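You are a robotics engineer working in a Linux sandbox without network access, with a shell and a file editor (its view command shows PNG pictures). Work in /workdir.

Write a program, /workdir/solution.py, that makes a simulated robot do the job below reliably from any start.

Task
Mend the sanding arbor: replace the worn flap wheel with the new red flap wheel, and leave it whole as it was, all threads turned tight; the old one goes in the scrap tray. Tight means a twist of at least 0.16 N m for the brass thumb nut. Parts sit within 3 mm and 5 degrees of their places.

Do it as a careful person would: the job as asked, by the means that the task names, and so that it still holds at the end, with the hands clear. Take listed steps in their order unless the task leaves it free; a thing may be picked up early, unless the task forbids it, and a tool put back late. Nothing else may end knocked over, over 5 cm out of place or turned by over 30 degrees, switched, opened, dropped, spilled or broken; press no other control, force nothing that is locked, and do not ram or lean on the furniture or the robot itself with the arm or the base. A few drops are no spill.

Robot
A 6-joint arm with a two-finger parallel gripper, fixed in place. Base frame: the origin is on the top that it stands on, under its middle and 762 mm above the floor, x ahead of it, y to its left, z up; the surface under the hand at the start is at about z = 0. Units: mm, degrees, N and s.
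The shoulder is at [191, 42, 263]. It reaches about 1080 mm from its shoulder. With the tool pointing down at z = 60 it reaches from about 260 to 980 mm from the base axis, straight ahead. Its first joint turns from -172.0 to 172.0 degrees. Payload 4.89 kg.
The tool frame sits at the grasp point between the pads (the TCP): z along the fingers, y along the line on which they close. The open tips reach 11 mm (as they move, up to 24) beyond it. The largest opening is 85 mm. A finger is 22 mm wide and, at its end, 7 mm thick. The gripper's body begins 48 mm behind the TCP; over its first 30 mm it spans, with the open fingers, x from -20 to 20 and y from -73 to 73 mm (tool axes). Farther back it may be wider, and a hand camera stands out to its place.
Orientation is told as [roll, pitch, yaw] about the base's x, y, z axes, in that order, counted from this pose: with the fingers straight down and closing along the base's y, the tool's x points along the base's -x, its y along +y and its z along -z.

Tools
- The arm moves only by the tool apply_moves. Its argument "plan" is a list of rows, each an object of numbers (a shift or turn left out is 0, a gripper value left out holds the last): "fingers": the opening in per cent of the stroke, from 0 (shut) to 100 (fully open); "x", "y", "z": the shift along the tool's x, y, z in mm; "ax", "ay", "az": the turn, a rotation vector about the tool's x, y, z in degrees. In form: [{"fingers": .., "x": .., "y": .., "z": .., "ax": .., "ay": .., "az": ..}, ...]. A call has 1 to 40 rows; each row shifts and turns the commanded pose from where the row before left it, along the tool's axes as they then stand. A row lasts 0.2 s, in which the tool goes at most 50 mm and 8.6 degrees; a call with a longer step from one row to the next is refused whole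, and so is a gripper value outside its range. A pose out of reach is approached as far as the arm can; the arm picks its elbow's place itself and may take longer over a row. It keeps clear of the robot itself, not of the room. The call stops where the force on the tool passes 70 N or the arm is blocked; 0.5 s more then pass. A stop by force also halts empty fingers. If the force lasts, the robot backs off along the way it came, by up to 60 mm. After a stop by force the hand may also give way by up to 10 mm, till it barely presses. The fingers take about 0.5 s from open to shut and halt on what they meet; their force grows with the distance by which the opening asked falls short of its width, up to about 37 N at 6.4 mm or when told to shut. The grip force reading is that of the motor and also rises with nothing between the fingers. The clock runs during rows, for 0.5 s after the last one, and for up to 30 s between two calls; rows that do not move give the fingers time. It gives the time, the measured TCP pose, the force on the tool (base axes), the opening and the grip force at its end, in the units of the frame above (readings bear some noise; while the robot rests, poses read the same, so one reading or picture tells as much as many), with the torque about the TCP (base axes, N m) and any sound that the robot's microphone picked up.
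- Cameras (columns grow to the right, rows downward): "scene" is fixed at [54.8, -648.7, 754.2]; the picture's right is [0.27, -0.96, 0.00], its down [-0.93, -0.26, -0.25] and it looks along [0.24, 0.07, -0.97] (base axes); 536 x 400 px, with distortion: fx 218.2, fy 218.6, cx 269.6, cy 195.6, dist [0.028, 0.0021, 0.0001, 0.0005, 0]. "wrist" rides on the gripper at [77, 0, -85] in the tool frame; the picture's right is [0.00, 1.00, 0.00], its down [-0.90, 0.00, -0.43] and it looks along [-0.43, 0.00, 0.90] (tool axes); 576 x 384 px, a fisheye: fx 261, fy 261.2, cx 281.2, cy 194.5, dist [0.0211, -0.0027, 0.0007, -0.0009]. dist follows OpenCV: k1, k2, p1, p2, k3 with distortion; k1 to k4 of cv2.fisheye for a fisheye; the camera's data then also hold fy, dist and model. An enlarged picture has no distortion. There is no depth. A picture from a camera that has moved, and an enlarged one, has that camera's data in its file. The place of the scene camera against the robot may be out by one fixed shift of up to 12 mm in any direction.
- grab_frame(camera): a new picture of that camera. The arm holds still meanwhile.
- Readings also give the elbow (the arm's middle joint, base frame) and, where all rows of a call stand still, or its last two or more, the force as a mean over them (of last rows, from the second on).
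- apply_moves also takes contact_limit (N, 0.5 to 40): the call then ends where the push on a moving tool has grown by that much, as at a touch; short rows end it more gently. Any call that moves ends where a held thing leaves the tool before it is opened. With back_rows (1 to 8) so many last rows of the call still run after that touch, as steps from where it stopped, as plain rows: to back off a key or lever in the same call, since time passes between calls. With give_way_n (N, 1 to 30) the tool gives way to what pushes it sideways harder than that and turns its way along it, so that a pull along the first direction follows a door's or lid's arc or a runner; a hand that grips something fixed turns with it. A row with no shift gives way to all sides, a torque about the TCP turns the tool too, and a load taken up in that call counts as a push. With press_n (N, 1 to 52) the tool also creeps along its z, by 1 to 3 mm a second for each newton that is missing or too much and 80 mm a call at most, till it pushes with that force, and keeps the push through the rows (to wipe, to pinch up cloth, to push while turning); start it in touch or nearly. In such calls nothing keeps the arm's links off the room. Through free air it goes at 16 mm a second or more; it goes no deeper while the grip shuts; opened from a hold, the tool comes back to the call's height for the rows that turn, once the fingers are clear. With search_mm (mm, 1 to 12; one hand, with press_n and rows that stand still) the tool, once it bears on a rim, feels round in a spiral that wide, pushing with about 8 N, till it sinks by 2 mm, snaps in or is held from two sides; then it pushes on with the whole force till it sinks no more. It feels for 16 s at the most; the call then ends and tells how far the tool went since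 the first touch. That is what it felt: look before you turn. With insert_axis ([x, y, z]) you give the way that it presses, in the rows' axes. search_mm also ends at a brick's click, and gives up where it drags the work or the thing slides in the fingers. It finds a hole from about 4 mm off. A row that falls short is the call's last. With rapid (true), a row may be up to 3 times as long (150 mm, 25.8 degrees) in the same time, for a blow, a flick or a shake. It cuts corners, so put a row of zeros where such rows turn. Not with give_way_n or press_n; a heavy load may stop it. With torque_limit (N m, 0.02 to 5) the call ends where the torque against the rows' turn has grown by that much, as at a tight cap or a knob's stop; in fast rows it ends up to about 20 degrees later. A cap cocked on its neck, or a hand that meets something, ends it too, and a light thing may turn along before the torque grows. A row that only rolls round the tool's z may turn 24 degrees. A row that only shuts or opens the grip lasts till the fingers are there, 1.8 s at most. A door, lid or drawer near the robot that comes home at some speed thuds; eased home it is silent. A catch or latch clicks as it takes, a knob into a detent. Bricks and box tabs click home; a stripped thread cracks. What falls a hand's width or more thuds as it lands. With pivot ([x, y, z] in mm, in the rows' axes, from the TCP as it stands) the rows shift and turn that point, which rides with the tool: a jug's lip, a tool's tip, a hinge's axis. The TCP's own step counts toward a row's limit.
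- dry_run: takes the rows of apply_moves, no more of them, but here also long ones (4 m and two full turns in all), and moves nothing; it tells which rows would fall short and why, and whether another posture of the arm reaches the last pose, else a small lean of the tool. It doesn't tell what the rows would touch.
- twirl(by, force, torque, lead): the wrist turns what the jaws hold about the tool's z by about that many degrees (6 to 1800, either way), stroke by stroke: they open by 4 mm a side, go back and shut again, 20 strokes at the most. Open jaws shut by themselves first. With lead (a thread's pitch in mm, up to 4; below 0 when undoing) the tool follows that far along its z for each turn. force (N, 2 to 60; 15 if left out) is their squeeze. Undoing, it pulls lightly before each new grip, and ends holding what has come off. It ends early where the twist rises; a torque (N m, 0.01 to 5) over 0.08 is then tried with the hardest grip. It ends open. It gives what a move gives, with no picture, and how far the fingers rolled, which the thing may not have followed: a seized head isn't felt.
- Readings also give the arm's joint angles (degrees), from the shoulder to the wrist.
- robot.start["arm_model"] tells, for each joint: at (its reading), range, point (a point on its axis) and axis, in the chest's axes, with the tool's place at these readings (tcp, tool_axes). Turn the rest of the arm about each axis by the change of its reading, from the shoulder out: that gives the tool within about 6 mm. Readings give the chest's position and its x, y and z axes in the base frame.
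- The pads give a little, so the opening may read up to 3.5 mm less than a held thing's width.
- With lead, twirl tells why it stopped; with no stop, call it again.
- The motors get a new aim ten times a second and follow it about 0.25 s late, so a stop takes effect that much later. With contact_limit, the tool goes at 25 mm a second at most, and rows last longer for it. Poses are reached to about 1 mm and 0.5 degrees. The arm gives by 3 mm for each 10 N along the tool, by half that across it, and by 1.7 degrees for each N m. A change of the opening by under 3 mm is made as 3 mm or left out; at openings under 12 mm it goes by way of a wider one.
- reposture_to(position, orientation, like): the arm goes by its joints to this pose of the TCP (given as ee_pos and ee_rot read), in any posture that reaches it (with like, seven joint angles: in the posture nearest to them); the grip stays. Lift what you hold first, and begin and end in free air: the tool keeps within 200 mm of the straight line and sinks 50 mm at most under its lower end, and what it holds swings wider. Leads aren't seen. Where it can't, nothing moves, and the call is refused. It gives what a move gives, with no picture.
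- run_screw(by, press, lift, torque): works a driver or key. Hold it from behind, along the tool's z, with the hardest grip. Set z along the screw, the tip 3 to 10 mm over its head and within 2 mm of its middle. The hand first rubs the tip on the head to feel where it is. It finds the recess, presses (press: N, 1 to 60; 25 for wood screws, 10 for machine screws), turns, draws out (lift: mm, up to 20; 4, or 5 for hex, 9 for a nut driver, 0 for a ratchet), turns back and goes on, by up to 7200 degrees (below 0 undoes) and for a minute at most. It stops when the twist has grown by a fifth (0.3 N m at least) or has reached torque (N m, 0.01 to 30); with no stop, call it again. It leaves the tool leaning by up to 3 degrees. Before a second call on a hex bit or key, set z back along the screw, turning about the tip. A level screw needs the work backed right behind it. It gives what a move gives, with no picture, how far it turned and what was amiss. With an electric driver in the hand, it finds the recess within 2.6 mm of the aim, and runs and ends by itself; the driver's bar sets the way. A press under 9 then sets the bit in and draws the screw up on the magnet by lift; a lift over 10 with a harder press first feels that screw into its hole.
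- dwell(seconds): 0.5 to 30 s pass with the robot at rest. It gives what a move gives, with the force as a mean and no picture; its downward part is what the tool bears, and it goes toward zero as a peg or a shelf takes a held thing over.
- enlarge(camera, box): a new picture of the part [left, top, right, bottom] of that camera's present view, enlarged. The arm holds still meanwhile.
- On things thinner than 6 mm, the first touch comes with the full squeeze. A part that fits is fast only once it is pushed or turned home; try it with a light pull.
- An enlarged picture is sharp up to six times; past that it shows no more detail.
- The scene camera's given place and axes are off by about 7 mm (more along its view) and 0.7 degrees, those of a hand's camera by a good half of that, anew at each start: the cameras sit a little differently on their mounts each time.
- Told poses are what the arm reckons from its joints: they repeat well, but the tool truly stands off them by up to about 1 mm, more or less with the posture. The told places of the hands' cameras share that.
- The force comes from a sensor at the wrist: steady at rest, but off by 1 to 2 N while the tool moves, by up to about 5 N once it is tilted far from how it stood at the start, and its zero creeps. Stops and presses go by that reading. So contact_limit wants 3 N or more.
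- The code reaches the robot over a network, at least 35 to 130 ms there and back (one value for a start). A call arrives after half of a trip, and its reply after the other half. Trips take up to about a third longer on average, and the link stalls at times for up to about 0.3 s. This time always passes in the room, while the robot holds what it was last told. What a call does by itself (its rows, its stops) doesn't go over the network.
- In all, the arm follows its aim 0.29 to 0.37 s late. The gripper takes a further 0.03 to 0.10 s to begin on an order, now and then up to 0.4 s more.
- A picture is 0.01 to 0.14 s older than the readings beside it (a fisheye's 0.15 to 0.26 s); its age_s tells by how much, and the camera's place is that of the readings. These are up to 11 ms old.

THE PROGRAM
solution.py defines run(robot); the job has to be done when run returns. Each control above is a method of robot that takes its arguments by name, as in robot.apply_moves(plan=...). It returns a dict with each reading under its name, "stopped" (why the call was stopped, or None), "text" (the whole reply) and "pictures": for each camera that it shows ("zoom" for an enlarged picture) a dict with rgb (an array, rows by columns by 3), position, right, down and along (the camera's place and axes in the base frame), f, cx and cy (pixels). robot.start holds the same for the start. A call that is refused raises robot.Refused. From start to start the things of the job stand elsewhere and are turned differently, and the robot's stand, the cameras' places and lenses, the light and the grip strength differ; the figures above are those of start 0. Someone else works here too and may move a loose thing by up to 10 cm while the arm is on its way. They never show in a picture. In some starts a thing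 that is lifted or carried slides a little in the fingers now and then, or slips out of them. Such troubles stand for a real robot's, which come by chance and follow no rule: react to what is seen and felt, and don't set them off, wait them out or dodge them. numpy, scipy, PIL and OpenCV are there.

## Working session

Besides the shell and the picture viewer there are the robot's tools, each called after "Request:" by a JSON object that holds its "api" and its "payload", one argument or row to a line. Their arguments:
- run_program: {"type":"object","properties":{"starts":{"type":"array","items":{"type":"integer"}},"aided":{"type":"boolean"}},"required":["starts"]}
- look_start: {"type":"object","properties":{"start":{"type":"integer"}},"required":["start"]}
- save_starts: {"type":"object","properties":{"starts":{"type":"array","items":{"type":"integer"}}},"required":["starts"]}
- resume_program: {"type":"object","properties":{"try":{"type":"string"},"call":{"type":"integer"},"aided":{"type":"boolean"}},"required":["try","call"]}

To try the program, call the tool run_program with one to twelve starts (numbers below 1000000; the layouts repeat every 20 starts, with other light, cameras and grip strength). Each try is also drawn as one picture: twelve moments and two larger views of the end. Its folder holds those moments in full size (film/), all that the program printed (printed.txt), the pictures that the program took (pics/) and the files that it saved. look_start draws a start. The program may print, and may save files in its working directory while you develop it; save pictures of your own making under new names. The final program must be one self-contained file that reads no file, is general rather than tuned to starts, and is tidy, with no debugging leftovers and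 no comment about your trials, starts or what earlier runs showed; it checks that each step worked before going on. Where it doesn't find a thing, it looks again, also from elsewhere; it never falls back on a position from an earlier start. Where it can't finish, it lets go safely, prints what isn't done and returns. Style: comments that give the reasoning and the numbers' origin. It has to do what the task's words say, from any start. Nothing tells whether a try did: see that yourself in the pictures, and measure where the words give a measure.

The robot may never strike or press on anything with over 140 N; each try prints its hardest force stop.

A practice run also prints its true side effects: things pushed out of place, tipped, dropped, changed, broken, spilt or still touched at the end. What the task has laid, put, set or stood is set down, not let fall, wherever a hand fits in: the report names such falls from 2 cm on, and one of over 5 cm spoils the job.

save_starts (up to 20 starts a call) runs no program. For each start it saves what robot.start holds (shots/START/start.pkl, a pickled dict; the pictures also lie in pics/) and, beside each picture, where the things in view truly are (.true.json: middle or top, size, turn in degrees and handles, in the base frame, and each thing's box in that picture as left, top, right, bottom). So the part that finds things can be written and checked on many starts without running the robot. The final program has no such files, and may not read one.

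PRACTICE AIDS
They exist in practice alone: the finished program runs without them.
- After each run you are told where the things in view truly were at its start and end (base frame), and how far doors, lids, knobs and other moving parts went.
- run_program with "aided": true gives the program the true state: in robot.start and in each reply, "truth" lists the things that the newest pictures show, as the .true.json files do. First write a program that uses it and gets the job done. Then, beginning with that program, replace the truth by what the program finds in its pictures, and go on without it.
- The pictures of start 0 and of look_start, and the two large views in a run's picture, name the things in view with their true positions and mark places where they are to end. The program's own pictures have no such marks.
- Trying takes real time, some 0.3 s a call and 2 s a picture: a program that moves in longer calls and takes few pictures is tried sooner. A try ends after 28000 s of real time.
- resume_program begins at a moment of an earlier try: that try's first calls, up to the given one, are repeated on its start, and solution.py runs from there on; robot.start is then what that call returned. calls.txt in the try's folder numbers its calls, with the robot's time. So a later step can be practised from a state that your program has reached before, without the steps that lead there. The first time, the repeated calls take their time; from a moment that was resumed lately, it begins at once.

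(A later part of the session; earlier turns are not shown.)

```bash
cd /workdir && cat dev/p2_arm.py dev/p3_bench.py
```

```text
# ---------------------------------------------------------------- the arm

class Setback(Exception):
    """A step went wrong in a way that looking again may mend."""


class GiveUp(Exception):
    """The job can't be finished."""


class Arm:
    """Moves given as goals in the base frame, and pictures aimed at points."""

    def __init__(self, robot):
        self.robot, self.model = robot, robot.start["arm_model"]
        self.chest = np.array(robot.start["chest position"])
        self.mount, self.laden = np.zeros(6), False
        self.note(robot.start)
        self.aim = self.axes
        self.lens = robot.start["pictures"]["wrist"]
        camera = View(self.lens)
        self.eye, self.eye_axes = (camera.eye - self.tcp) @ self.axes, self.axes.T @ camera.axes

    def note(self, reply):
        self.tcp, self.joints = np.array(reply["ee_pos"], float), np.array(reply["joint angles"], float)
        self.axes = Rotation.from_euler("xyz", reply["ee_rot"], degrees=True).as_matrix() @ hand_down(0)
        self.opening, self.moment = reply["gripper_width"], reply["moment"][2]
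        self.stopped = reply["stopped"] or ""
        # The thinnest grip, on the flange's hub, is 22 mm.
        if self.laden and (self.opening < 15 or "left the tool" in self.stopped):
            self.laden = False
            raise Setback("the part slipped out of the fingers")
        return reply

    def chain(self, joints):
        """The joints' points and axes, and the tool's place and axes, at these joint angles."""
        rotation, shift, points, axes = np.eye(3), self.chest, [], []
        for point, axis, change in zip(self.model["point"], self.model["axis"], np.subtract(joints, self.model["at"])):
            points.append(rotation @ point + shift)
            axes.append(rotation @ axis)
            rotation = rotation @ cv2.Rodrigues(np.multiply(axis, np.radians(change)))[0]
            shift = points[-1] - rotation @ point
        tool_axes = rotation @ np.transpose(self.model["tool_axes"])
        return np.array(points), np.array(axes), rotation @ self.model["tcp"] + shift, tool_axes

    def posture(self, tcp, axes):
        """Joint angles for a pose, by Newton steps from the present ones; None if the joints' ranges don't allow it."""
        joints = self.joints.copy()
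        joints[6] -= wrap(yaw_of(axes) - yaw_of(self.axes))
        for _ in range(30):
            points, lines, at, turned = self.chain(joints)
            miss = np.r_[tcp - at, 300 * Rotation.from_matrix(axes @ turned.T).as_rotvec()]
            if np.linalg.norm(miss) < 1:
                joints[6] = wrap(joints[6])
                low, high = np.transpose(self.model["range"])
                # The elbow stays well bent: the model is good to 6 mm, and a stretched arm can't be steered.
                margin = np.array([3, 3, -1, 16, 3, 3, 2])
                return joints if np.all((joints > low + margin) & (joints < high - margin)) else None
            step = np.linalg.lstsq(np.c_[np.cross(lines, at - points), 300 * lines].T, miss, rcond=None)[0]
            joints += np.degrees(step) * min(1, 0.4 / np.abs(step).max())
        return None

    def nearest(self, goal, axes):
        """The goal, drawn in toward the robot as far as the arm's reach demands."""
        inward = -unit(at_height(goal, 0))
        for pull in range(0, 300, 8):
            if self.posture(goal + pull * inward, axes) is not None:
                return goal + pull * inward
        raise Setback("the hand can't get there")

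    def rows(self, plan, **options):
        """Run rows. True if they ended at a touch; any other early end is a setback."""
        for first in range(0, len(plan), 40):
            self.note(self.robot.apply_moves(plan=plan[first:first + 40], **options))
            if self.stopped and not options:
                raise Setback(self.stopped)
            if self.stopped:
                return True
        return False

    @staticmethod
    def line(way, start, end, roll, step, sweep):
        """Rows for a straight shift, during which the axes go from start to end by this roll about the vertical."""
        rest = Rotation.from_matrix((turn(UP, roll) @ start).T @ end).as_rotvec(degrees=True)
        count = int(max(np.linalg.norm(way) / step, (abs(roll) + np.linalg.norm(rest)) / sweep)) + 1
        plan, before = [], start
        for share in np.arange(1, count + 1) / count:
            after = turn(UP, roll * share) @ start @ Rotation.from_rotvec(rest * share, degrees=True).as_matrix()
            row = np.r_[way @ before / count, Rotation.from_matrix(before.T @ after).as_rotvec(degrees=True)]
            plan.append(dict(zip(("x", "y", "z", "ax", "ay", "az"), map(float, row))))
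            before = after
        return plan

    def route(self, goal, axes, over, step, sweep=8):
        """Rows to a pose: straight, or with over, across to that height above it and then down."""
        # A pitched hand that swung round would leave the arm's reach, so it goes across upright.
        turns = [hand_down(yaw_of(axes))] * pitched(axes) + [axes]
        stops = [(self.nearest(at_height(goal, over), aim), aim) for aim in turns if goal[2] < over - 3]
        plan, here, turned, joints = [], self.tcp, self.axes, self.joints
        for there, aim in stops + [(goal, axes)]:
            roll, after = wrap(yaw_of(aim) - yaw_of(turned)), self.posture(there, aim)
            if after is not None:
                # Roll the way round that the last joint allows.
                if not pitched(aim) and not pitched(turned):
                    roll += 360 * round((joints[6] + after[0] - joints[0] - roll - after[6]) / 360)
                joints = after
            # The arm follows 0.3 s late: a row at rest keeps it from cutting the corner.
            plan += self.line(there - here, turned, aim, roll, step, sweep) + [{}]
            here, turned = there, aim
        return plan

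    def can(self, goal, axes, over=0):
        """Whether the robot itself finds a way clear; its own mast isn't in the arm's model."""
        try:
            plan = [row for row in self.route(goal, axes, over, 150, 25) if row]
            return "fall short" not in self.robot.dry_run(plan=plan)["text"]
        except Setback:
            return False

    def move(self, goal, axes=None, step=45, opening=None, over=0, **options):
        """Go to a pose. True if the move ended at a touch."""
        axes = self.aim if axes is None else axes
        plan = self.route(goal, axes, over, step)
        if opening is not None:
            plan[0]["fingers"] = min(100.0, float(opening) / 0.85)
        # Two rows at rest at the end make the force a mean, and the next picture isn't stale.
        self.aim, touched = axes, self.rows(plan + [{}], **options)
        if not touched and (np.linalg.norm(goal - self.tcp) > 8 or np.linalg.norm(axes - self.axes) > 0.15):
            self.aim = self.axes
            raise Setback("the hand didn't get to its goal")
        return touched

    def settle(self, goal, axes=None):
        """A move with corrections, for a pose is reached only to 1 mm and the bores have 0.4 mm of play."""
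        for _ in range(3):
            self.move(goal, axes)
            if gap(goal, self.tcp) < 0.6:
                break

    def rise(self, z):
        """Straight up, as far as the robot's own body allows."""
        if self.tcp[2] < z - 3:
            self.rows(self.route(self.nearest(at_height(self.tcp, z), self.axes), self.axes, 0, 45) + [{}])

    def withdraw(self, z):
        """Rise to a height and end upright there."""
        self.rise(z)
        if pitched(self.axes) or self.tcp[2] < z - 8:
            axes = hand_down(yaw_of(self.axes))
            self.move(self.nearest(at_height(self.tcp, max(self.tcp[2], z)), axes), axes)

    def shut(self):
        self.rows([{"fingers": 0}, {}, {}])

    def open(self, opening):
        self.laden = False
        self.rows([{"fingers": min(100.0, float(opening) / 0.85)}, {}, {}])

    def twirl(self, by, **options):
        """Turn the nut; returns how far the fingers rolled. The hand may end with another yaw."""
        self.laden = False
        reply = self.note(self.robot.twirl(by=float(by), **options))
        self.laden = self.opening < 35
        self.aim = hand_down(yaw_of(self.axes))
        return abs(reply.get("fingers rolled", 0))

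    def look(self, point=None, radius=0):
        """The hand camera's whole picture, or an enlargement of radius mm round a point."""
        if point is None:
            picture = self.robot.grab_frame(camera="wrist")["pictures"]["wrist"]
        else:
            now = dict(zip(("right", "down", "along"), (self.axes @ self.eye_axes).T))
            whole = View({**self.lens, **now, "position": self.tcp + self.axes @ self.eye}, self.mount)
            # A box of 96 px is enlarged six times, beyond which there is no more detail.
            half = int(np.clip(radius * whole.px_per_mm(point), 48, 150))
            u, v = np.clip(whole.project(point), half, np.array(whole.rgb.shape[1::-1]) - half).astype(int).tolist()
            box = [u - half, v - half, u + half, v + half]
            picture = self.robot.enlarge(camera="wrist", box=box)["pictures"]["zoom"]
        return View(picture, self.mount, (self.tcp, self.axes, self.opening))

    def unfold(self, toward):
        """An arm that reaches backward over its shoulder can't stretch far: swing it round to face a point.

        It goes by upright, drawn-in postures 40 degrees apart, which keep the hand high above the bench.
        """
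        if self.joints[1] > -50:
            return
        self.move(self.tcp + 120 * UP)
        first, last = self.joints[0], np.degrees(np.arctan2(toward[1], toward[0]))
        for count, base in enumerate(np.linspace(first, last, int(abs(last - first) / 40) + 2)[1:]):
            like = [float(q) for q in (base, *((-28, 0, 112, 84) if count else (-15, 0, 90, 75)), 90, base)]
            self.note(self.robot.reposture_to(position=self.chain(like)[2].tolist(), orientation=[0, 0, 0], like=like))
        self.aim = hand_down(0)


# ---------------------------------------------------------------- the parts and the bench

class Part(Shape):
    """A part of the arbor.

    hue is its colour less the mat's, seat the height of its lower face when mounted. A grip is the height on the
    part where the pads bear, the width there, and how far the finger tips go past that height.
    """

    def __init__(self, name, solids, rims, hue, seat, grip, tilted_grip=None, flaps=0, either_way=False):
        super().__init__(solids, rims, flaps)
        self.name, self.hue, self.seat, self.either_way = name, np.array(hue), seat, either_way
        self.grip, self.tilted_grip = grip, tilted_grip or grip

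    def upright_pitch(self, axis):
        """The hand's pitch that stands the part upright, given its axis in the tool's axes."""
        pitch = np.degrees(np.arctan2(axis[0], -axis[2]))
        return (pitch + 75) % 180 - 75 if self.either_way else pitch

    def off_upright(self, pose):
        return min(pose.tilt, 180 - pose.tilt) if self.either_way else pose.tilt


# The sizes are those of the parts themselves; most rims come in pairs, being the two edges of a 0.7 mm chamfer.
WHEEL = dict(solids=[(29, 1.5, 28.5), (13.7, 0, 30)], flaps=8.4, seat=74, grip=(15, 58, 5),
             rims=[(13.7, 30), (5.1, 30), (4.4, 29.3), (26.5, 28.5), (13.7, 0), (5.1, 0), (4.4, 0.7), (26.5, 1.5)])
WORN = Part("worn flap wheel", hue=(0.21, 0.06), either_way=True, **WHEEL)
RED = Part("red flap wheel", hue=(1.06, -0.15), **WHEEL)
FLANGE = Part("clamping flange", hue=(0.23, 0.03), seat=104, grip=(8.7, 22, 3.4), tilted_grip=(2, 36, 7),
              solids=[(17.9, 0, 4), (11, 4, 13)],
              rims=[(17.9, 0.6), (17.9, 3.3), (17.2, 4), (10.9, 12.3), (10.2, 13), (5, 13), (4.4, 12.2),
                    (17.2, 0), (5, 0), (4.4, 0.8)])
NUT = Part("brass thumb nut", hue=(0.45, -0.82), seat=117.6, grip=(9.5, 29.5, 7.3),
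           solids=[(14.6, 4, 15), (9, 0, 4)],
           rims=[(14.6, 14.2), (14, 15), (14.6, 4.7), (4.9, 15), (4.2, 14.2), (4.9, 0), (4.2, 0.8), (8.3, 0), (9, 0.8),
                 (9.1, 3.3), (13.9, 4)])
SPINDLE = Part("spindle", hue=(0.23, 0.03), seat=74, grip=None,
               solids=[(17.9, -4, 0), (3.6, 0, 33), (4, 33, 51)], rims=[(17.6, 0), (4, 33), (4, 50), (3, 51)])
TRAY_HUE = np.array([0.83, -0.59])
MAT_TOP, TRAY_FLOOR, TRAY_RIM, HOLDER_TOP, SPINDLE_TIP = 12, 16, 47, 57, 125
HOLDER_HALF, TRAY_HALF = np.array([42, 52]), 70
PITCH = 1.25
# Travel height of the TCP: a held wheel hangs 30 mm below it and has to pass over the spindle.
CLEAR = 175


def likely_mats(pictures):
    """Places and headings where a green patch like the 620 x 300 mm mat lies within reach, best first."""
    charts = [Chart(View(picture), MAT_TOP * UP, 1300, 10) for picture in pictures]
    green, points = sum(chart.green().astype(np.float32) for chart in charts), charts[0].points
    offsets = np.stack(np.meshgrid(*[np.arange(-420, 421, 10)] * 2, [0]), -1)[:, :, 0]
    headings, scores = np.arange(0, 180, 15), []
    for heading in headings:
        beyond = (np.abs(offsets @ turn(UP, heading))[..., :2] - [150, 310]).max(-1)
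        scores.append(cv2.filter2D(green, -1, ((beyond < 0) - 0.5 * ((beyond > 20) & (beyond < 80))).astype(np.float32)))
    reach = np.hypot(points[..., 0], points[..., 1])
    best = np.max(scores, 0) * (reach > 300) * (reach < 1000)
    least = max(100, 0.6 * best.max())
    for _ in range(3):
        cell = np.unravel_index(best.argmax(), best.shape)
        if best[cell] > least:
            yield points[cell], headings[np.argmax(scores, 0)[cell]]
        best[np.linalg.norm(points - points[cell], axis=-1) < 300] = 0


def box_distance(points, half):
    """Signed distance, seen from above, to an upright box round the origin."""
    beyond = np.abs(points[..., :2]) - half
    return np.linalg.norm(np.maximum(beyond, 0), axis=-1) + np.minimum(beyond.max(-1), 0)


@functools.cache
def hand_points(opening):
    """Points on the hand's outside in tool axes: the fingers, which thicken toward the knuckles, camera and wrist."""
    points = [(x * min(11 + 0.15 * back, 20), side * (opening / 2 + out), tip_reach(opening) - back)
              for back in (0, 10, 25, 45, 70, 95) for out in (0, min(7 + 0.55 * max(back - 10, 0), 38))
              for x in (-1, 0, 1) for side in (-1, 1)]
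    for a in np.radians(np.arange(0, 360, 30)):
        points += [(r * np.cos(a), r * np.sin(a), z) for r, z in ((40, -85), (45, -130), (60, -190), (60, -300))]
        points += [(77 + r * np.cos(a), r * np.sin(a), z) for r, z in ((18, -58), (32, -85), (25, -115))]
    return np.array(points)


class Bench:
    """The mat and what stands on it. The mat's axes: x toward the back, where the leaflet leans, y along it."""

    def __init__(self, middle, heading, half=(150, 310)):
        # The robot works from the front.
        self.yaw = heading if middle @ turn(UP, heading)[:, 0] > 0 else heading + 180
        self.middle, self.axes, self.half = at_height(middle, 0), turn(UP, self.yaw), np.array(half)
        self.hue = self.tray = self.arbor = None

    def local(self, points, origin=None):
        return (points - at_height(self.middle if origin is None else origin, 0)) @ self.axes

    def place(self, x, y, z):
        return self.middle + self.axes @ [x, y, z]

    def on_mat(self, points, margin=0):
        return box_distance(self.local(points), self.half) < -margin

    def in_tray(self, points, margin=0):
        return box_distance(self.local(points, self.tray), TRAY_HALF) < -margin

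    def floor(self, points):
        """Height of what a thing would rest on."""
        on_holder = box_distance(self.local(points, self.arbor), HOLDER_HALF - 2) < 0
        return np.select([on_holder, self.in_tray(points), self.on_mat(points)], [HOLDER_TOP, TRAY_FLOOR, MAT_TOP], 0)

    def near(self, points):
        """On or round the mat, but short of the leaflet, which pictures the same parts."""
        return self.on_mat(points, -300) & (self.local(points)[..., 0] < self.half[0] + 30)

    def coloured(self, chart, hue, within):
        return self.near(chart.points) & (np.linalg.norm(chart.hue - self.hue - hue, axis=-1) < within)

    def clutter(self, view, centre, half, own=None):
        """Points of the mat that something covers, aside from the tray, the holder and the hull of the points own."""
        chart = Chart(view, at_height(centre, MAT_TOP + 12), half, 2)
        covered = ~self.coloured(chart, 0, 0.17) & self.on_mat(chart.points, 12) & ~self.in_tray(chart.points, -12)
        covered &= box_distance(self.local(chart.points, self.arbor), HOLDER_HALF) > 0
        if own is not None:
            sides = ConvexHull(view.project(own)).equations
            beyond = (view.project(chart.points) @ sides[:, :2].T + sides[:, 2]).max(-1)
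            covered &= beyond > 5 * view.px_per_mm(centre)
        return np.vstack(chart.blobs(covered, 30) + [np.empty((0, 3))])

    def clearance(self, points, clutter, stack_top):
        """The least distance from these points to anything that stands on the bench; clutter is a tree of points."""
        local, from_arbor = self.local(points), self.local(points, self.arbor)
        radial = np.hypot(from_arbor[:, 0], from_arbor[:, 1])
        uprights = [(box_distance(from_arbor, HOLDER_HALF), HOLDER_TOP), (radial - 30, stack_top),
                    (radial - 16, SPINDLE_TIP + 8),
                    (np.abs(box_distance(self.local(points, self.tray), TRAY_HALF)) - 4, TRAY_RIM),
                    # The leaflet, 287 mm high, leans back on the wall; drill bits stand beyond the mat's end.
                    (self.half[0] + 15 + 0.4 * np.minimum(points[:, 2], 287) - local[:, 0], 1000),
                    (np.maximum(self.half[1] + 90 - np.abs(local[:, 1]), 40 - local[:, 0]), 125)]
        if clutter:
            uprights.append((clutter.query(points[:, :2])[0] - 2, MAT_TOP + 32))
        return min(np.maximum(beside, points[:, 2] - top).min() for beside, top in uprights)
```

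```bash
cd /workdir && cat dev/p4_job.py
```

```text
# ---------------------------------------------------------------- the job

# How far the hand can pitch at the mat's level: one way the camera meets the mat, the other way the wrist does.
PITCHES = -40, 76
# Places for pictures of the whole mat: the hand's shift toward the back and along the mat, and its roll.
SURVEYS = (-50, 0, 0), (-30, 0, 180), (-100, 150, 0), (-100, -150, 0), (-200, 0, 0)
# Where the camera goes for a close look, in the mat's axes and per mm of its height: about 25 degrees aslant.
SLANTS = (-0.15, 0.45), (-0.15, -0.45), (-0.55, 0), (-0.5, 0.4), (-0.5, -0.4), (0.5, 0), (0.4, 0.4), (0.4, -0.4)


class Job:
    def __init__(self, robot):
        self.robot, self.arm, self.bench = robot, Arm(robot), None
        self.where, self.fallen = {}, set()
        self.stack = [SPINDLE, WORN, FLANGE, NUT]
        self.held = self.in_hand = self.overview = None
        self.first_views, self.blocked_yaws, self.missed = [], [], []

    # ------------------------------------------------------------ the bench

    def travel(self, goal, axes=None, **options):
        """Up, across and down: at travel height nothing on the mat is in the way."""
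        axes = hand_down(self.bench.yaw) if axes is None else axes
        self.arm.withdraw(CLEAR)
        goal = self.arm.nearest(goal, axes)
        if not self.arm.can(goal, axes, CLEAR):
            raise Setback("the robot is in its own way")
        self.arm.move(goal, axes, over=CLEAR, **options)

    def survey(self, place=SURVEYS[0]):
        """A picture of the whole mat. From 330 mm the camera spans it and the fingers hide only what lies behind."""
        back, along, roll = place
        self.travel(self.bench.place(back, along, 330), hand_down(self.bench.yaw + roll),
                    opening=None if self.arm.laden else 85)
        self.overview = self.arm.look()
        return self.overview

    def surveys(self, places=SURVEYS):
        """Views from further places, for what the first one hides or shows in glare."""
        for place in places:
            try:
                yield self.survey(place)
            except Setback:
                if self.held and not self.arm.laden:
                    raise

    def find_bench(self):
        """Find the mat in the first pictures, then measure it and the tray from above."""
        arm, pictures = self.arm, list(self.robot.start["pictures"].values())
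        for _ in range(4):
            for middle, heading in likely_mats(pictures):
                try:
                    arm.unfold(middle)
                    self.bench = Bench(middle, heading)
                    if self.measure_bench():
                        return
                except (Setback, self.robot.Refused) as trouble:
                    print(f"{trouble}; looking again")
            arm.move(arm.nearest(at_height(arm.tcp, 370), hand_down(0)), hand_down(yaw_of(arm.axes) + 120))
            pictures = [self.robot.grab_frame(camera=name)["pictures"][name] for name in ("scene", "wrist")]
        raise GiveUp("the mat with the tray wasn't found")

    def measure_bench(self):
        for _ in range(4):
            view, guess = next(self.surveys(), None) or self.arm.look(), self.bench
            chart = Chart(view, at_height(guess.middle, MAT_TOP), 500, 3)
            patches = chart.blobs(chart.green(), 30000)
            if not patches:
                return False
            middle, sides, heading = cv2.minAreaRect(patches[0][:, :2].astype(np.float32))
            bench = self.bench = Bench(at_height(middle, 0), heading + 90 * (sides[0] > sides[1]), np.sort(sides) / 2)
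            if gap(bench.middle, guess.middle) > 30 or abs(wrap(bench.yaw - guess.yaw)) > 10:
                continue
            bench.hue = np.median(chart.hue[chart.green() & bench.on_mat(chart.points)], 0)
            return self.tray_in(view) or any(map(self.tray_in, self.surveys(SURVEYS[1:])))
        return False

    def tray_in(self, view):
        """Whether the view shows the orange tray; its place is noted."""
        chart = Chart(view, at_height(self.bench.middle, (MAT_TOP + TRAY_RIM) / 2), 500, 3)
        for patch in chart.blobs(self.bench.coloured(chart, TRAY_HUE, 0.24), 6000):
            middle, sides, _ = cv2.minAreaRect(patch[:, :2].astype(np.float32))
            if np.abs(np.array(sides) - 2 * TRAY_HALF).max() < 40:
                self.bench.tray = at_height(middle, 0)
                return True
        return False

    def find_tray(self):
        if not any(map(self.tray_in, self.surveys())):
            raise Setback("the tray doesn't show")

    def find_arbor(self):
        """Find the brass nut on the arbor, and use it to learn how the camera truly sits on the hand."""
        arm, bench = self.arm, self.bench
        for view in self.surveys(SURVEYS * 2):
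            chart = Chart(view, at_height(bench.middle, NUT.seat + NUT.height), 400, 2)
            for patch in chart.blobs(bench.coloured(chart, NUT.hue, 0.38) & bench.on_mat(chart.points), 200)[:3]:
                guess = Pose(at_height(patch.mean(0), NUT.seat))
                guess = find_level(NUT, arm.look(guess.at(NUT.height), 50), guess, 15, standing(NUT.seat, 3))
                if guess.score < SEEN:
                    continue
                guess = Pose(at_height(guess.foot, NUT.seat))
                views = self.views_round(guess.at(NUT.height))
                mount, pose, miss = calibrate(NUT, views, guess)
                if len(views) > 4 and pose.score > CLEARLY and miss < 0.8:
                    arm.mount, bench.arbor = mount, at_height(pose.foot, 0)
                    self.where = {part: Pose(at_height(pose.foot, part.seat)) for part in self.stack}
                    self.first_views = list(self.surveys(SURVEYS[1::-1]))
                    return
                break
        raise GiveUp("the arbor with its brass nut wasn't found")

    def views_round(self, point):
        """Views for calibration. Far and near, steep and slanting ones tell the camera's tilt from its shift,
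        those from both sides tell its roll, and the half turn tells all these from the point's own place."""
        views = []
        for roll, *offset in ((0, 0, 100, 130), (0, 0, -100, 130), (0, 0, 0, 130), (0, 60, 0, 45), (0, 0, 0, 45),
                              (180, 0, 0, 45), (180, 0, 0, 130)):
            axes = hand_down(self.bench.yaw + roll)
            with contextlib.suppress(Setback):
                self.travel(point - axes @ offset, axes)
                views.append(self.arm.look(point, 30))
        return views

    # ------------------------------------------------------------ finding a part

    def stack_top(self):
        """Height of the broad top of what is on the arbor: a wheel, or the spindle's collar."""
        return FLANGE.seat if {WORN, RED} & set(self.stack) else SPINDLE.seat

    def on_spindle(self, pose):
        return gap(pose.foot, self.bench.arbor) < 5 and pose.foot[2] > HOLDER_TOP + 10 and abs(pose.axis[2]) > 0.94

    def has_colour(self, part, pose, view):
        """Whether a ring on the part has its colour; red, blue, brass and grey are 0.8 or more apart."""
        facing = swing(UP, view.eye - part.middle(pose))
        points = part.middle(pose) + circle(0.62 * part.radius, 30, part.height / 2) @ facing.T
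        colours = cv2.remap(view.rgb, view.project(points)[None].astype(np.float32), None, cv2.INTER_LINEAR)[0]
        return np.linalg.norm(np.median(hues(colours), 0) - self.bench.hue - part.hue) < 0.4

    def floors(self, part, pose):
        return self.bench.floor(part.middle(pose) + circle(0.9 * part.radius, 8))

    def doubt(self, part, pose):
        """No part sinks into what is under it, and one off the spindle seldom lies above that."""
        above = part.lowest(pose) - self.floors(part, pose)
        if above.max() < -3:
            return -0.03 * (above.max() + 3)
        return 0 if self.on_spindle(pose) or np.abs(above).min() <= 3 else 0.04

    def close_look(self, part, middle, views):
        """Add a slanting view of a point: some 40 degrees from the views so far, and not hidden by the arbor."""
        arm, bench, height = self.arm, self.bench, CLEAR + 15
        rise, options = height - arm.eye[2] - middle[2], []
        for count, slant in enumerate(SLANTS):
            axes = hand_down(bench.yaw + 180 * (slant[0] > 0))
            x, y, _ = bench.local(middle - axes @ arm.eye) + rise * np.r_[slant, 0]
            spot = arm.nearest(bench.place(min(x, bench.half[0] - 60), y, height), axes)
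            sight = spot + axes @ arm.eye - middle
            merit = min([angle(sight, view.eye - middle) for view in views] + [42]) - 1.5 * count
            if gap(middle, bench.arbor) > 15:
                line = middle + np.linspace(25 / rise, 0.6, 12)[:, None] * sight
                merit -= max(part.radius - bench.clearance(line, None, self.stack_top()), 0)
            options.append((merit - 0.01 * gap(spot, arm.tcp), spot, axes))
        for _, spot, axes in sorted(options, key=lambda option: -option[0]):
            with contextlib.suppress(Setback):
                self.travel(spot, axes, opening=85)
                return views.append(arm.look(middle, part.radius + 35))
        raise Setback("no view of that place")

    def inspect(self, part, middle):
        """The likeliest pose of the part near a point, from two views, or from four where two leave doubt."""
        views = []
        for reach in (35, 20):
            for _ in range(2):
                self.close_look(part, middle, views)
            pose = find_any(part, views, middle, reach, lambda pose: self.doubt(part, pose))
            pose.score *= any(self.has_colour(part, pose, view) for view in views)
            middle = part.middle(pose)
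            if not FAINTLY < pose.score < CLEARLY:
                break
        return pose

    def landing(self, part, points):
        """The first of some ever lower points at which the part's middle could rest, on the arbor or beside it."""
        off = np.linalg.norm((points - self.bench.arbor)[:, :2], axis=1)
        tops = np.select([off < 12, off < 33], [max(part.seat, self.stack_top()), self.stack_top()],
                         self.bench.floor(points))
        return points[np.argmax(points[:, 2] < np.maximum(tops + 0.6 * part.height, points[-1, 2] + 1))]

    def below(self, part, spot):
        return self.landing(part, at_height(spot, 0) + np.arange(150, 0, -2)[:, None] * UP)

    def candidates(self, part, view):
        """Spots of the part's colour. Grey shows poorly, so for that, in a view taken before, spots that changed."""
        bench, mounted = self.bench, part in self.stack
        level = at_height(bench.middle, (part.seat if mounted else MAT_TOP) + 0.7 * part.height)
        chart = Chart(view, level, 600, 2)
        mask = bench.coloured(chart, part.hue, 0.3 if part in (RED, NUT) else 0.13)
        for first in self.first_views:
            if part not in (RED, NUT) and gap(view.eye, first.eye) < 5:
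                ratio = np.log((chart.rgb + 12.0) / (Chart(first, level, 600, 2).rgb + 12.0))
                changed = np.linalg.norm(ratio - np.median(ratio[chart.seen], 0), axis=-1) > 0.25
                mask = changed & bench.near(chart.points) & ~bench.coloured(chart, 0, 0.12)
        spots = [patch.mean(0) for patch in chart.blobs(mask, 0.5 * part.radius ** 2)]
        if not mounted:
            shares = (np.arange(150, 0, -2)[:, None] - view.eye[2]) / (level[2] - view.eye[2])
            spots = [self.landing(part, view.eye + shares * (spot - view.eye)) for spot in spots]
        others = [other.middle(pose) for other, pose in self.where.items() if other is not part]
        last = self.where[part].foot if part in self.where else bench.middle
        return sorted(spots, key=lambda spot: gap(spot, last) + 300 * any(gap(spot, other) < 20 for other in others))

    def guesses(self, part):
        """Where the part last was, then wherever it seems to show, then all round its last place."""
        last = part.middle(self.where[part]) if part in self.where else self.bench.middle
        tried = [last] if part in self.where else []
        yield from list(tried)
        for view in self.surveys():
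            fresh = [spot for spot in self.candidates(part, view)
                     if all(np.linalg.norm(spot - other) > 22 for other in tried)][:3]
            tried += fresh
            yield from fresh
        for spot in last + np.vstack([circle(55, 6), circle(110, 12)]):
            if self.bench.near(spot):
                yield self.below(part, spot)

    def locate(self, part):
        """The part's pose. If it is on the arbor, that also tells where the arbor now stands.

        The search runs twice, as the part may be moved meanwhile; the second time, a poorer fit will do.
        """
        for enough in (SEEN, 0.75 * SEEN):
            for guess in self.guesses(part):
                with contextlib.suppress(Setback):
                    pose = self.inspect(part, guess)
                    if pose.score > enough:
                        if part in self.stack and pose.tilt < 3 and abs(pose.foot[2] - part.seat) < 3:
                            self.bench.arbor = at_height(pose.foot, 0)
                        self.where[part] = self.rested(part, pose)
                        return self.where[part]
        raise GiveUp(f"the {part.name} wasn't found")

    def rested(self, part, pose):
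        """A part that rests on a known face has that face's height, which beats what the pictures give."""
        levels = np.array([part.seat]) if self.on_spindle(pose) else self.floors(part, pose)
        errors = levels - part.lowest(pose)
        error = errors[np.abs(errors).argmin()]
        return Pose(pose.foot + UP * error * (abs(error) < 3.5 or errors.min() > 0), pose.axis, pose.score)

    def confirm(self, part, pose, reach):
        """The pose, corrected by a look from where the hand is; its height and tilt are kept."""
        view = self.arm.look(part.middle(pose), part.radius + 14)

        def belief(trial):
            return np.r_[np.degrees(trial.axis - pose.axis), trial.foot[2] - pose.foot[2]] / 0.3

        seen = find_level(part, view, pose, reach, belief)
        if seen.score < self.enough(pose):
            raise Setback(f"the {part.name} is no longer where it was")
        return seen

    def recheck(self, part, pose, reach):
        """Like confirm; but a part that was missed and then found in the same place is merely hidden from here."""
        try:
            return self.confirm(part, pose, reach)
        except Setback:
            if any(np.linalg.norm(pose.foot - spot) < 4 for spot in self.missed):
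                return pose
            self.missed.append(pose.foot)
            raise

    @staticmethod
    def enough(pose):
        """The score that a single look must reach; a part on its side shows fewer lines."""
        return SEEN if abs(pose.axis[2]) > 0.7 else 0.6 * SEEN
< truncated lines 278-375 >
...e(tcp - 12 * UP, step=1.5, contact_limit=3):
            arm.move(arm.tcp + way, step=2.5, press_n=4)
        arm.rise(CLEAR)
        self.blocked_yaws = []

    def lower_hand(self, part, tcp):
        """Go down gently. If the fingers meet something, back off and remember not to come that way again."""
        arm = self.arm
        if arm.move(tcp, step=10, contact_limit=6) and arm.tcp[2] > tcp[2] + 2:
            self.blocked_yaws.append(yaw_of(arm.axes))
            arm.rise(CLEAR)
            raise Setback(f"the fingers met something on the way down to the {part.name}")

    def reach_for(self, part, pose, axes, opening):
        """Bring the open fingers round the part, looking just above it and again down there, in case it is moved."""
        arm = self.arm
        tcp, _ = self.grip_point(part, pose, axes)
        self.travel(at_height(tcp, CLEAR - 4), axes, opening=opening)
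        if part.highest(pose) + 55 < CLEAR:
            self.lower_hand(part, at_height(tcp, part.highest(pose) + 45))
        pose = self.recheck(part, pose, 12)
        tcp, _ = self.grip_point(part, pose, axes)
        arm.settle(at_height(tcp, arm.tcp[2]))
        self.lower_hand(part, tcp)
        return self.recheck(part, pose, 4)

    def pick(self, part, pose):
        arm, mounted = self.arm, self.on_spindle(pose)
        axes, opening = hand_down(self.bench.yaw), part.grip[1] + 18
        if not mounted or pose.tilt > 90:
            clutter = self.look_round(part, pose)
            axes, opening, room = self.plan_grip(part, pose, clutter)
            if not mounted and (room < -1 or len(self.blocked_yaws) > 1):
                self.nudge(part, pose, clutter)
                raise Setback(f"the {part.name} lay in a tight spot")
        pose = self.reach_for(part, pose, axes, opening)
        if mounted and part is NUT and pose.tilt < 90:
            pose = self.unscrew(pose)
        else:
            arm.shut()
        # The pads give by up to 3.5 mm; 2 mm more than a skew part takes would be something else between them.
        local = pose.seen_from(arm.tcp, arm.axes)
        excess = arm.opening - self.grip_point(part, pose, axes)[1]
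        if not -4 < excess < 2 + 0.7 * part.height * abs(local.axis[1]):
            self.blocked_yaws.append(yaw_of(axes))
            raise Setback(f"the fingers closed to {arm.opening} mm, not on the {part.name} alone")
        # The pads centre the part; if they got down to its width, they have squared it too.
        self.held, arm.laden, self.blocked_yaws, self.missed = part, True, [], []
        self.in_hand = part.around(part.middle(local) * [1, 0, 1], local.axis * [1, excess > 1, 1])
        self.stack = [other for other in self.stack if other is not part]
        if mounted and part.lowest(pose) < SPINDLE_TIP + 3:
            if self.sticks(SPINDLE_TIP + 6 - part.lowest(pose)):
                raise Setback(f"the {part.name} sticks on the spindle")
        elif not mounted:
            arm.rise(arm.tcp[2] + 15)
            self.measure_in_hand()

    def set_down(self, spots, merits, clutter):
        """Set the held part down, by feel and as upright as the hand can turn it, at the best of some spots."""
        arm, bench, part = self.arm, self.bench, self.held
        best = np.clip(part.upright_pitch(self.in_hand.axis), *PITCHES)
        options = []
        for yaw, pitch in itertools.product(bench.yaw + np.arange(-180, 180, 30),
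                                            np.unique(np.clip(best + np.array([-30, -12, -5, 0, 5, 12]), *PITCHES))):
            axes = hand_down(yaw, pitch)
            hanging = self.in_hand.carried_by(np.zeros(3), axes)
            # A pitched finger's corner may touch the mat a few mm before the part does.
            lowest = min(part.lowest(hanging), (hand_points(round(arm.opening)) @ axes[2]).min())
            # Let go at under 70 degrees, the flange and the nut tip onto their feet.
            tilt = part.off_upright(hanging)
            cost = 0.6 * tilt + 25 * (tilt > 69) + part.lowest(hanging) - lowest
            cost += 0.01 * abs(wrap(yaw - yaw_of(arm.axes)))
            for spot, merit in zip(spots, merits):
                tcp = at_height(spot - part.middle(hanging), bench.floor(spot) - lowest)
                room = self.room(tcp, axes, arm.opening + 12, clutter)
                if room > 0:
                    options.append((merit + 2 * room - cost, tcp, axes))
        goal, axes = self.choose(options)
        self.travel(goal + 42 * UP, axes)
        if arm.move(goal + 8 * UP, step=10, contact_limit=5) and arm.tcp[2] > goal[2] + 14:
            raise Setback(f"something is in the way of the {part.name}")
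        arm.move(goal - 7 * UP, step=1.5, contact_limit=4)
        self.release()

    def release(self):
        """Open by 6 mm a side and get clear."""
        arm, part = self.arm, self.held
        if part:
            self.where[part], self.held = self.in_hand.carried_by(arm.tcp, arm.axes), None
            self.fallen.discard(part)
        arm.open(arm.opening + 12)
        arm.withdraw(CLEAR)

    def park(self):
        """Set the held part on a free spot of the mat, near the arbor and rather on the robot's side."""
        bench, part = self.bench, self.held
        clutter = self.clutter(part, self.overview, bench.middle, 380)
        spots = np.array([bench.place(x, y, 0) for x in np.arange(45 - bench.half[0], bench.half[0] - 60, 15)
                          for y in np.arange(45 - bench.half[1], bench.half[1] - 45, 15)])
        room = np.minimum.reduce([clutter.query(spots[:, :2])[0],
                                  box_distance(bench.local(spots, bench.arbor), HOLDER_HALF),
                                  box_distance(bench.local(spots, bench.tray), TRAY_HALF)])
        # A part that the hand can't stand upright may roll, and its next grip is a slanting one.
        wanted = 40 if PITCHES[0] < part.upright_pitch(self.in_hand.axis) < 60 else 75
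        merits = np.minimum(room - part.radius - wanted, 0) - 0.1 * np.linalg.norm(spots - bench.arbor, axis=1)
        merits -= 0.03 * np.linalg.norm(spots, axis=1) + 0.05 * np.abs(bench.local(spots)[:, 0])
        best = np.argsort(-merits)[np.arange(24) ** 2 // 3 + np.arange(24)]
        self.set_down(spots[best], merits[best] - merits.max(), clutter)

    def scrap(self):
        """Set the held wheel in the tray, as near its middle as the arm reaches."""
        offsets = np.array([[x, y, 0] for x in range(-24, 25, 8) for y in range(-24, 25, 8)])
        self.set_down(self.bench.tray + offsets @ self.bench.axes.T, -0.15 * np.linalg.norm(offsets, axis=1), None)

    def mount(self):
        """Slip the held part over the spindle and down to its seat; the nut, onto its thread and tight."""
        arm, bench, part, below = self.arm, self.bench, self.held, self.stack[-1]
        axes = hand_down(bench.yaw)
        # With the hand 50 mm short of it, the arbor shows beside the held part.
        self.travel(at_height(bench.arbor, CLEAR) - 50 * axes[:, 0], axes)
        self.measure_in_hand()
        try:
            bench.arbor = at_height(self.confirm(below, Pose(at_height(bench.arbor, below.seat)), 12).foot, 0)
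        except Setback:
            self.park()
            self.locate(below)
            raise
        lean = angle(self.in_hand.axis, -UP)
        if lean > 6:
            return self.park()
        if lean > 1.5:
            axes = swing(axes @ self.in_hand.axis, UP) @ axes
        hanging = axes @ self.in_hand.foot
        arm.settle(at_height(bench.arbor, SPINDLE_TIP + 5) - hanging, axes)
        if part is NUT:
            return self.screw_on(SPINDLE_TIP - hanging[2])
        seated = part.seat - hanging[2]
        for _ in range(3):
            arm.move(at_height(arm.tcp, seated - 5), step=2.5, contact_limit=6)
            if arm.tcp[2] < seated + 2.5:
                return self.release()
            arm.rows([{}] * 5, press_n=8, search_mm=4)
            if arm.tcp[2] < seated + 1.5:
                return self.release()
        raise Setback(f"the {part.name} doesn't go down the spindle")

    # ------------------------------------------------------------ the thread

    def sticks(self, lift):
        """Lift what is held, gently: the holder weighs 24 N and would come along. True if it doesn't follow."""
        return self.arm.move(self.arm.tcp + lift * UP, step=1.5 if lift < 10 else 5, contact_limit=10)

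    def unscrew(self, pose):
        """Turn the nut up to the spindle's tip; ends holding it, free of the thread."""
        arm, height = self.arm, pose.foot[2]
        above = arm.tcp[2] - height
        for _ in range(16):
            if height < SPINDLE_TIP - 0.3:
                by = np.clip((SPINDLE_TIP - height) * 360 / PITCH, 120, 720)
                height += arm.twirl(-by, force=45, lead=-PITCH) * PITCH / 360
                continue
            if not arm.laden:
                arm.settle(at_height(self.bench.arbor, SPINDLE_TIP + above))
            arm.shut()
            held = Pose(at_height(self.bench.arbor, arm.tcp[2] - above)).seen_from(arm.tcp, arm.axes)
            if not self.sticks(7):
                return held.carried_by(arm.tcp, arm.axes)
            height -= 0.6
        raise Setback("the nut doesn't come off its thread")

    def screw_on(self, touch):
        """Start the nut without letting go, for it would fall if the thread hadn't caught; then run it down."""
        arm = self.arm
        arm.move(at_height(arm.tcp, touch - 5), step=1.5, contact_limit=5)
        arm.rows([{"az": min(150, 168 - arm.joints[6]) / 10}] * 10, press_n=5)
        arm.aim = hand_down(yaw_of(arm.axes))
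        if not self.sticks(8):
            raise Setback("the nut didn't catch the thread")
        self.where[NUT], self.held = Pose(at_height(self.bench.arbor, NUT.seat)), None
        self.fallen.discard(NUT)
        self.run_down()

    def run_down(self):
        arm = self.arm
        for _ in range(8):
            arm.twirl(720, force=30, lead=PITCH, torque=0.17)
            if arm.stopped:
                break
        self.release()

    def is_tight(self):
        """Twist the seated nut with the hardest grip, 3 degrees at a time, till it bears well over 0.16 N m."""
        arm = self.arm
        self.reach_for(NUT, self.where[NUT], hand_down(self.bench.yaw), NUT.grip[1] + 18)
        zero, borne = arm.moment, [0, 0]
        arm.shut()
        while len(borne) < 14 and min(borne[-2:]) < 0.2:
            arm.rows([{"az": 1}] * 3 + [{}] * 2)
            borne.append(arm.moment - zero)
        return np.mean(borne[-2:]) > 0.18

    # ------------------------------------------------------------ the steps

    def recover(self):
        """After a setback: note where a lost part would have fallen, and get the hand empty and clear."""
        arm, part = self.arm, self.held
        if part and not arm.laden:
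            self.where[part] = part.around(self.below(part, self.in_hand.carried_by(arm.tcp, arm.axes).foot), UP)
            self.fallen.add(part)
            self.held = None
        # A part that doesn't follow the hand is held by the arbor, so it can be let go.
        if not self.held or (arm.tcp[2] < CLEAR - 10 and self.sticks(CLEAR - arm.tcp[2])):
            return self.release()
        self.survey()
        self.park()

    def persist(self, attempt, tries, failure):
        """Repeat an attempt until it says that all is done, with a recovery after each setback."""
        troubled = False
        for _ in range(tries):
            try:
                if troubled:
                    self.recover()
                troubled = False
                if attempt():
                    return
            except (Setback, self.robot.Refused) as trouble:
                print(f"{trouble}; looking again")
                troubled = True
        raise GiveUp(failure)

    def bring(self, part, arrived, deliver):
        """Fetch a part until it is seen in its place. One that sits askew in the hand is first set down upright."""
        def attempt():
            pose = self.locate(part)
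            if arrived(part, pose):
                return True
            self.pick(part, pose)
            if abs(part.upright_pitch(self.in_hand.axis)) < 6:
                deliver()
            else:
                self.park()
            return False

        self.persist(attempt, 24, f"the {part.name} couldn't be put in its place")

    def aside(self, part, pose):
        return part.lowest(pose) < MAT_TOP + 6 and not self.bench.in_tray(pose.foot)

    def scrapped(self, part, pose):
        """A part that fell into its place is still taken up and set down properly."""
        self.find_tray()
        lying = part.off_upright(pose) < 8 and part.lowest(pose) < TRAY_FLOOR + 5
        return self.bench.in_tray(pose.foot, 0.6 * part.radius) and lying and part not in self.fallen

    def seated(self, part, pose):
        if self.on_spindle(pose) and pose.tilt < 4 and abs(pose.foot[2] - part.seat) < 2 and part not in self.fallen:
            self.stack += [part] * (part not in self.stack)
            return True
        return False

    def tighten(self):
        def attempt():
            self.bring(NUT, self.seated, self.mount)
            if self.is_tight():
                self.release()
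                return True
            self.run_down()
            return False

        self.persist(attempt, 5, "the nut doesn't get tight")

    def check(self):
        """A last look at both ends of the job; the hand then stays high above them."""
        self.bring(WORN, self.scrapped, self.scrap)
        if not self.seated(NUT, self.locate(NUT)):
            self.tighten()
        self.arm.rise(260)

    def steps(self):
        return [("find the mat and the tray", self.find_bench),
                ("find the arbor", self.find_arbor),
                ("take off the nut", lambda: self.bring(NUT, self.aside, self.park)),
                ("take off the flange", lambda: self.bring(FLANGE, self.aside, self.park)),
                ("put the worn wheel in the tray", lambda: self.bring(WORN, self.scrapped, self.scrap)),
                ("put on the red wheel", lambda: self.bring(RED, self.seated, self.mount)),
                ("put on the flange", lambda: self.bring(FLANGE, self.seated, self.mount)),
                ("put on the nut and turn it tight", self.tighten),
                ("check the whole", self.check)]


def run(robot):
    job = Job(robot)
    steps = job.steps()
    try:
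        while steps:
            steps[0][1]()
            steps.pop(0)
        print("The arbor has the red wheel, its nut is tight, and the worn wheel lies in the tray.")
    except (GiveUp, Setback, robot.Refused) as trouble:
        print(f"Stopped: {trouble}. Not done: {', '.join(name for name, _ in steps)}.")
        for _ in range(3):
            with contextlib.suppress(Setback, robot.Refused):
                return job.recover()
```

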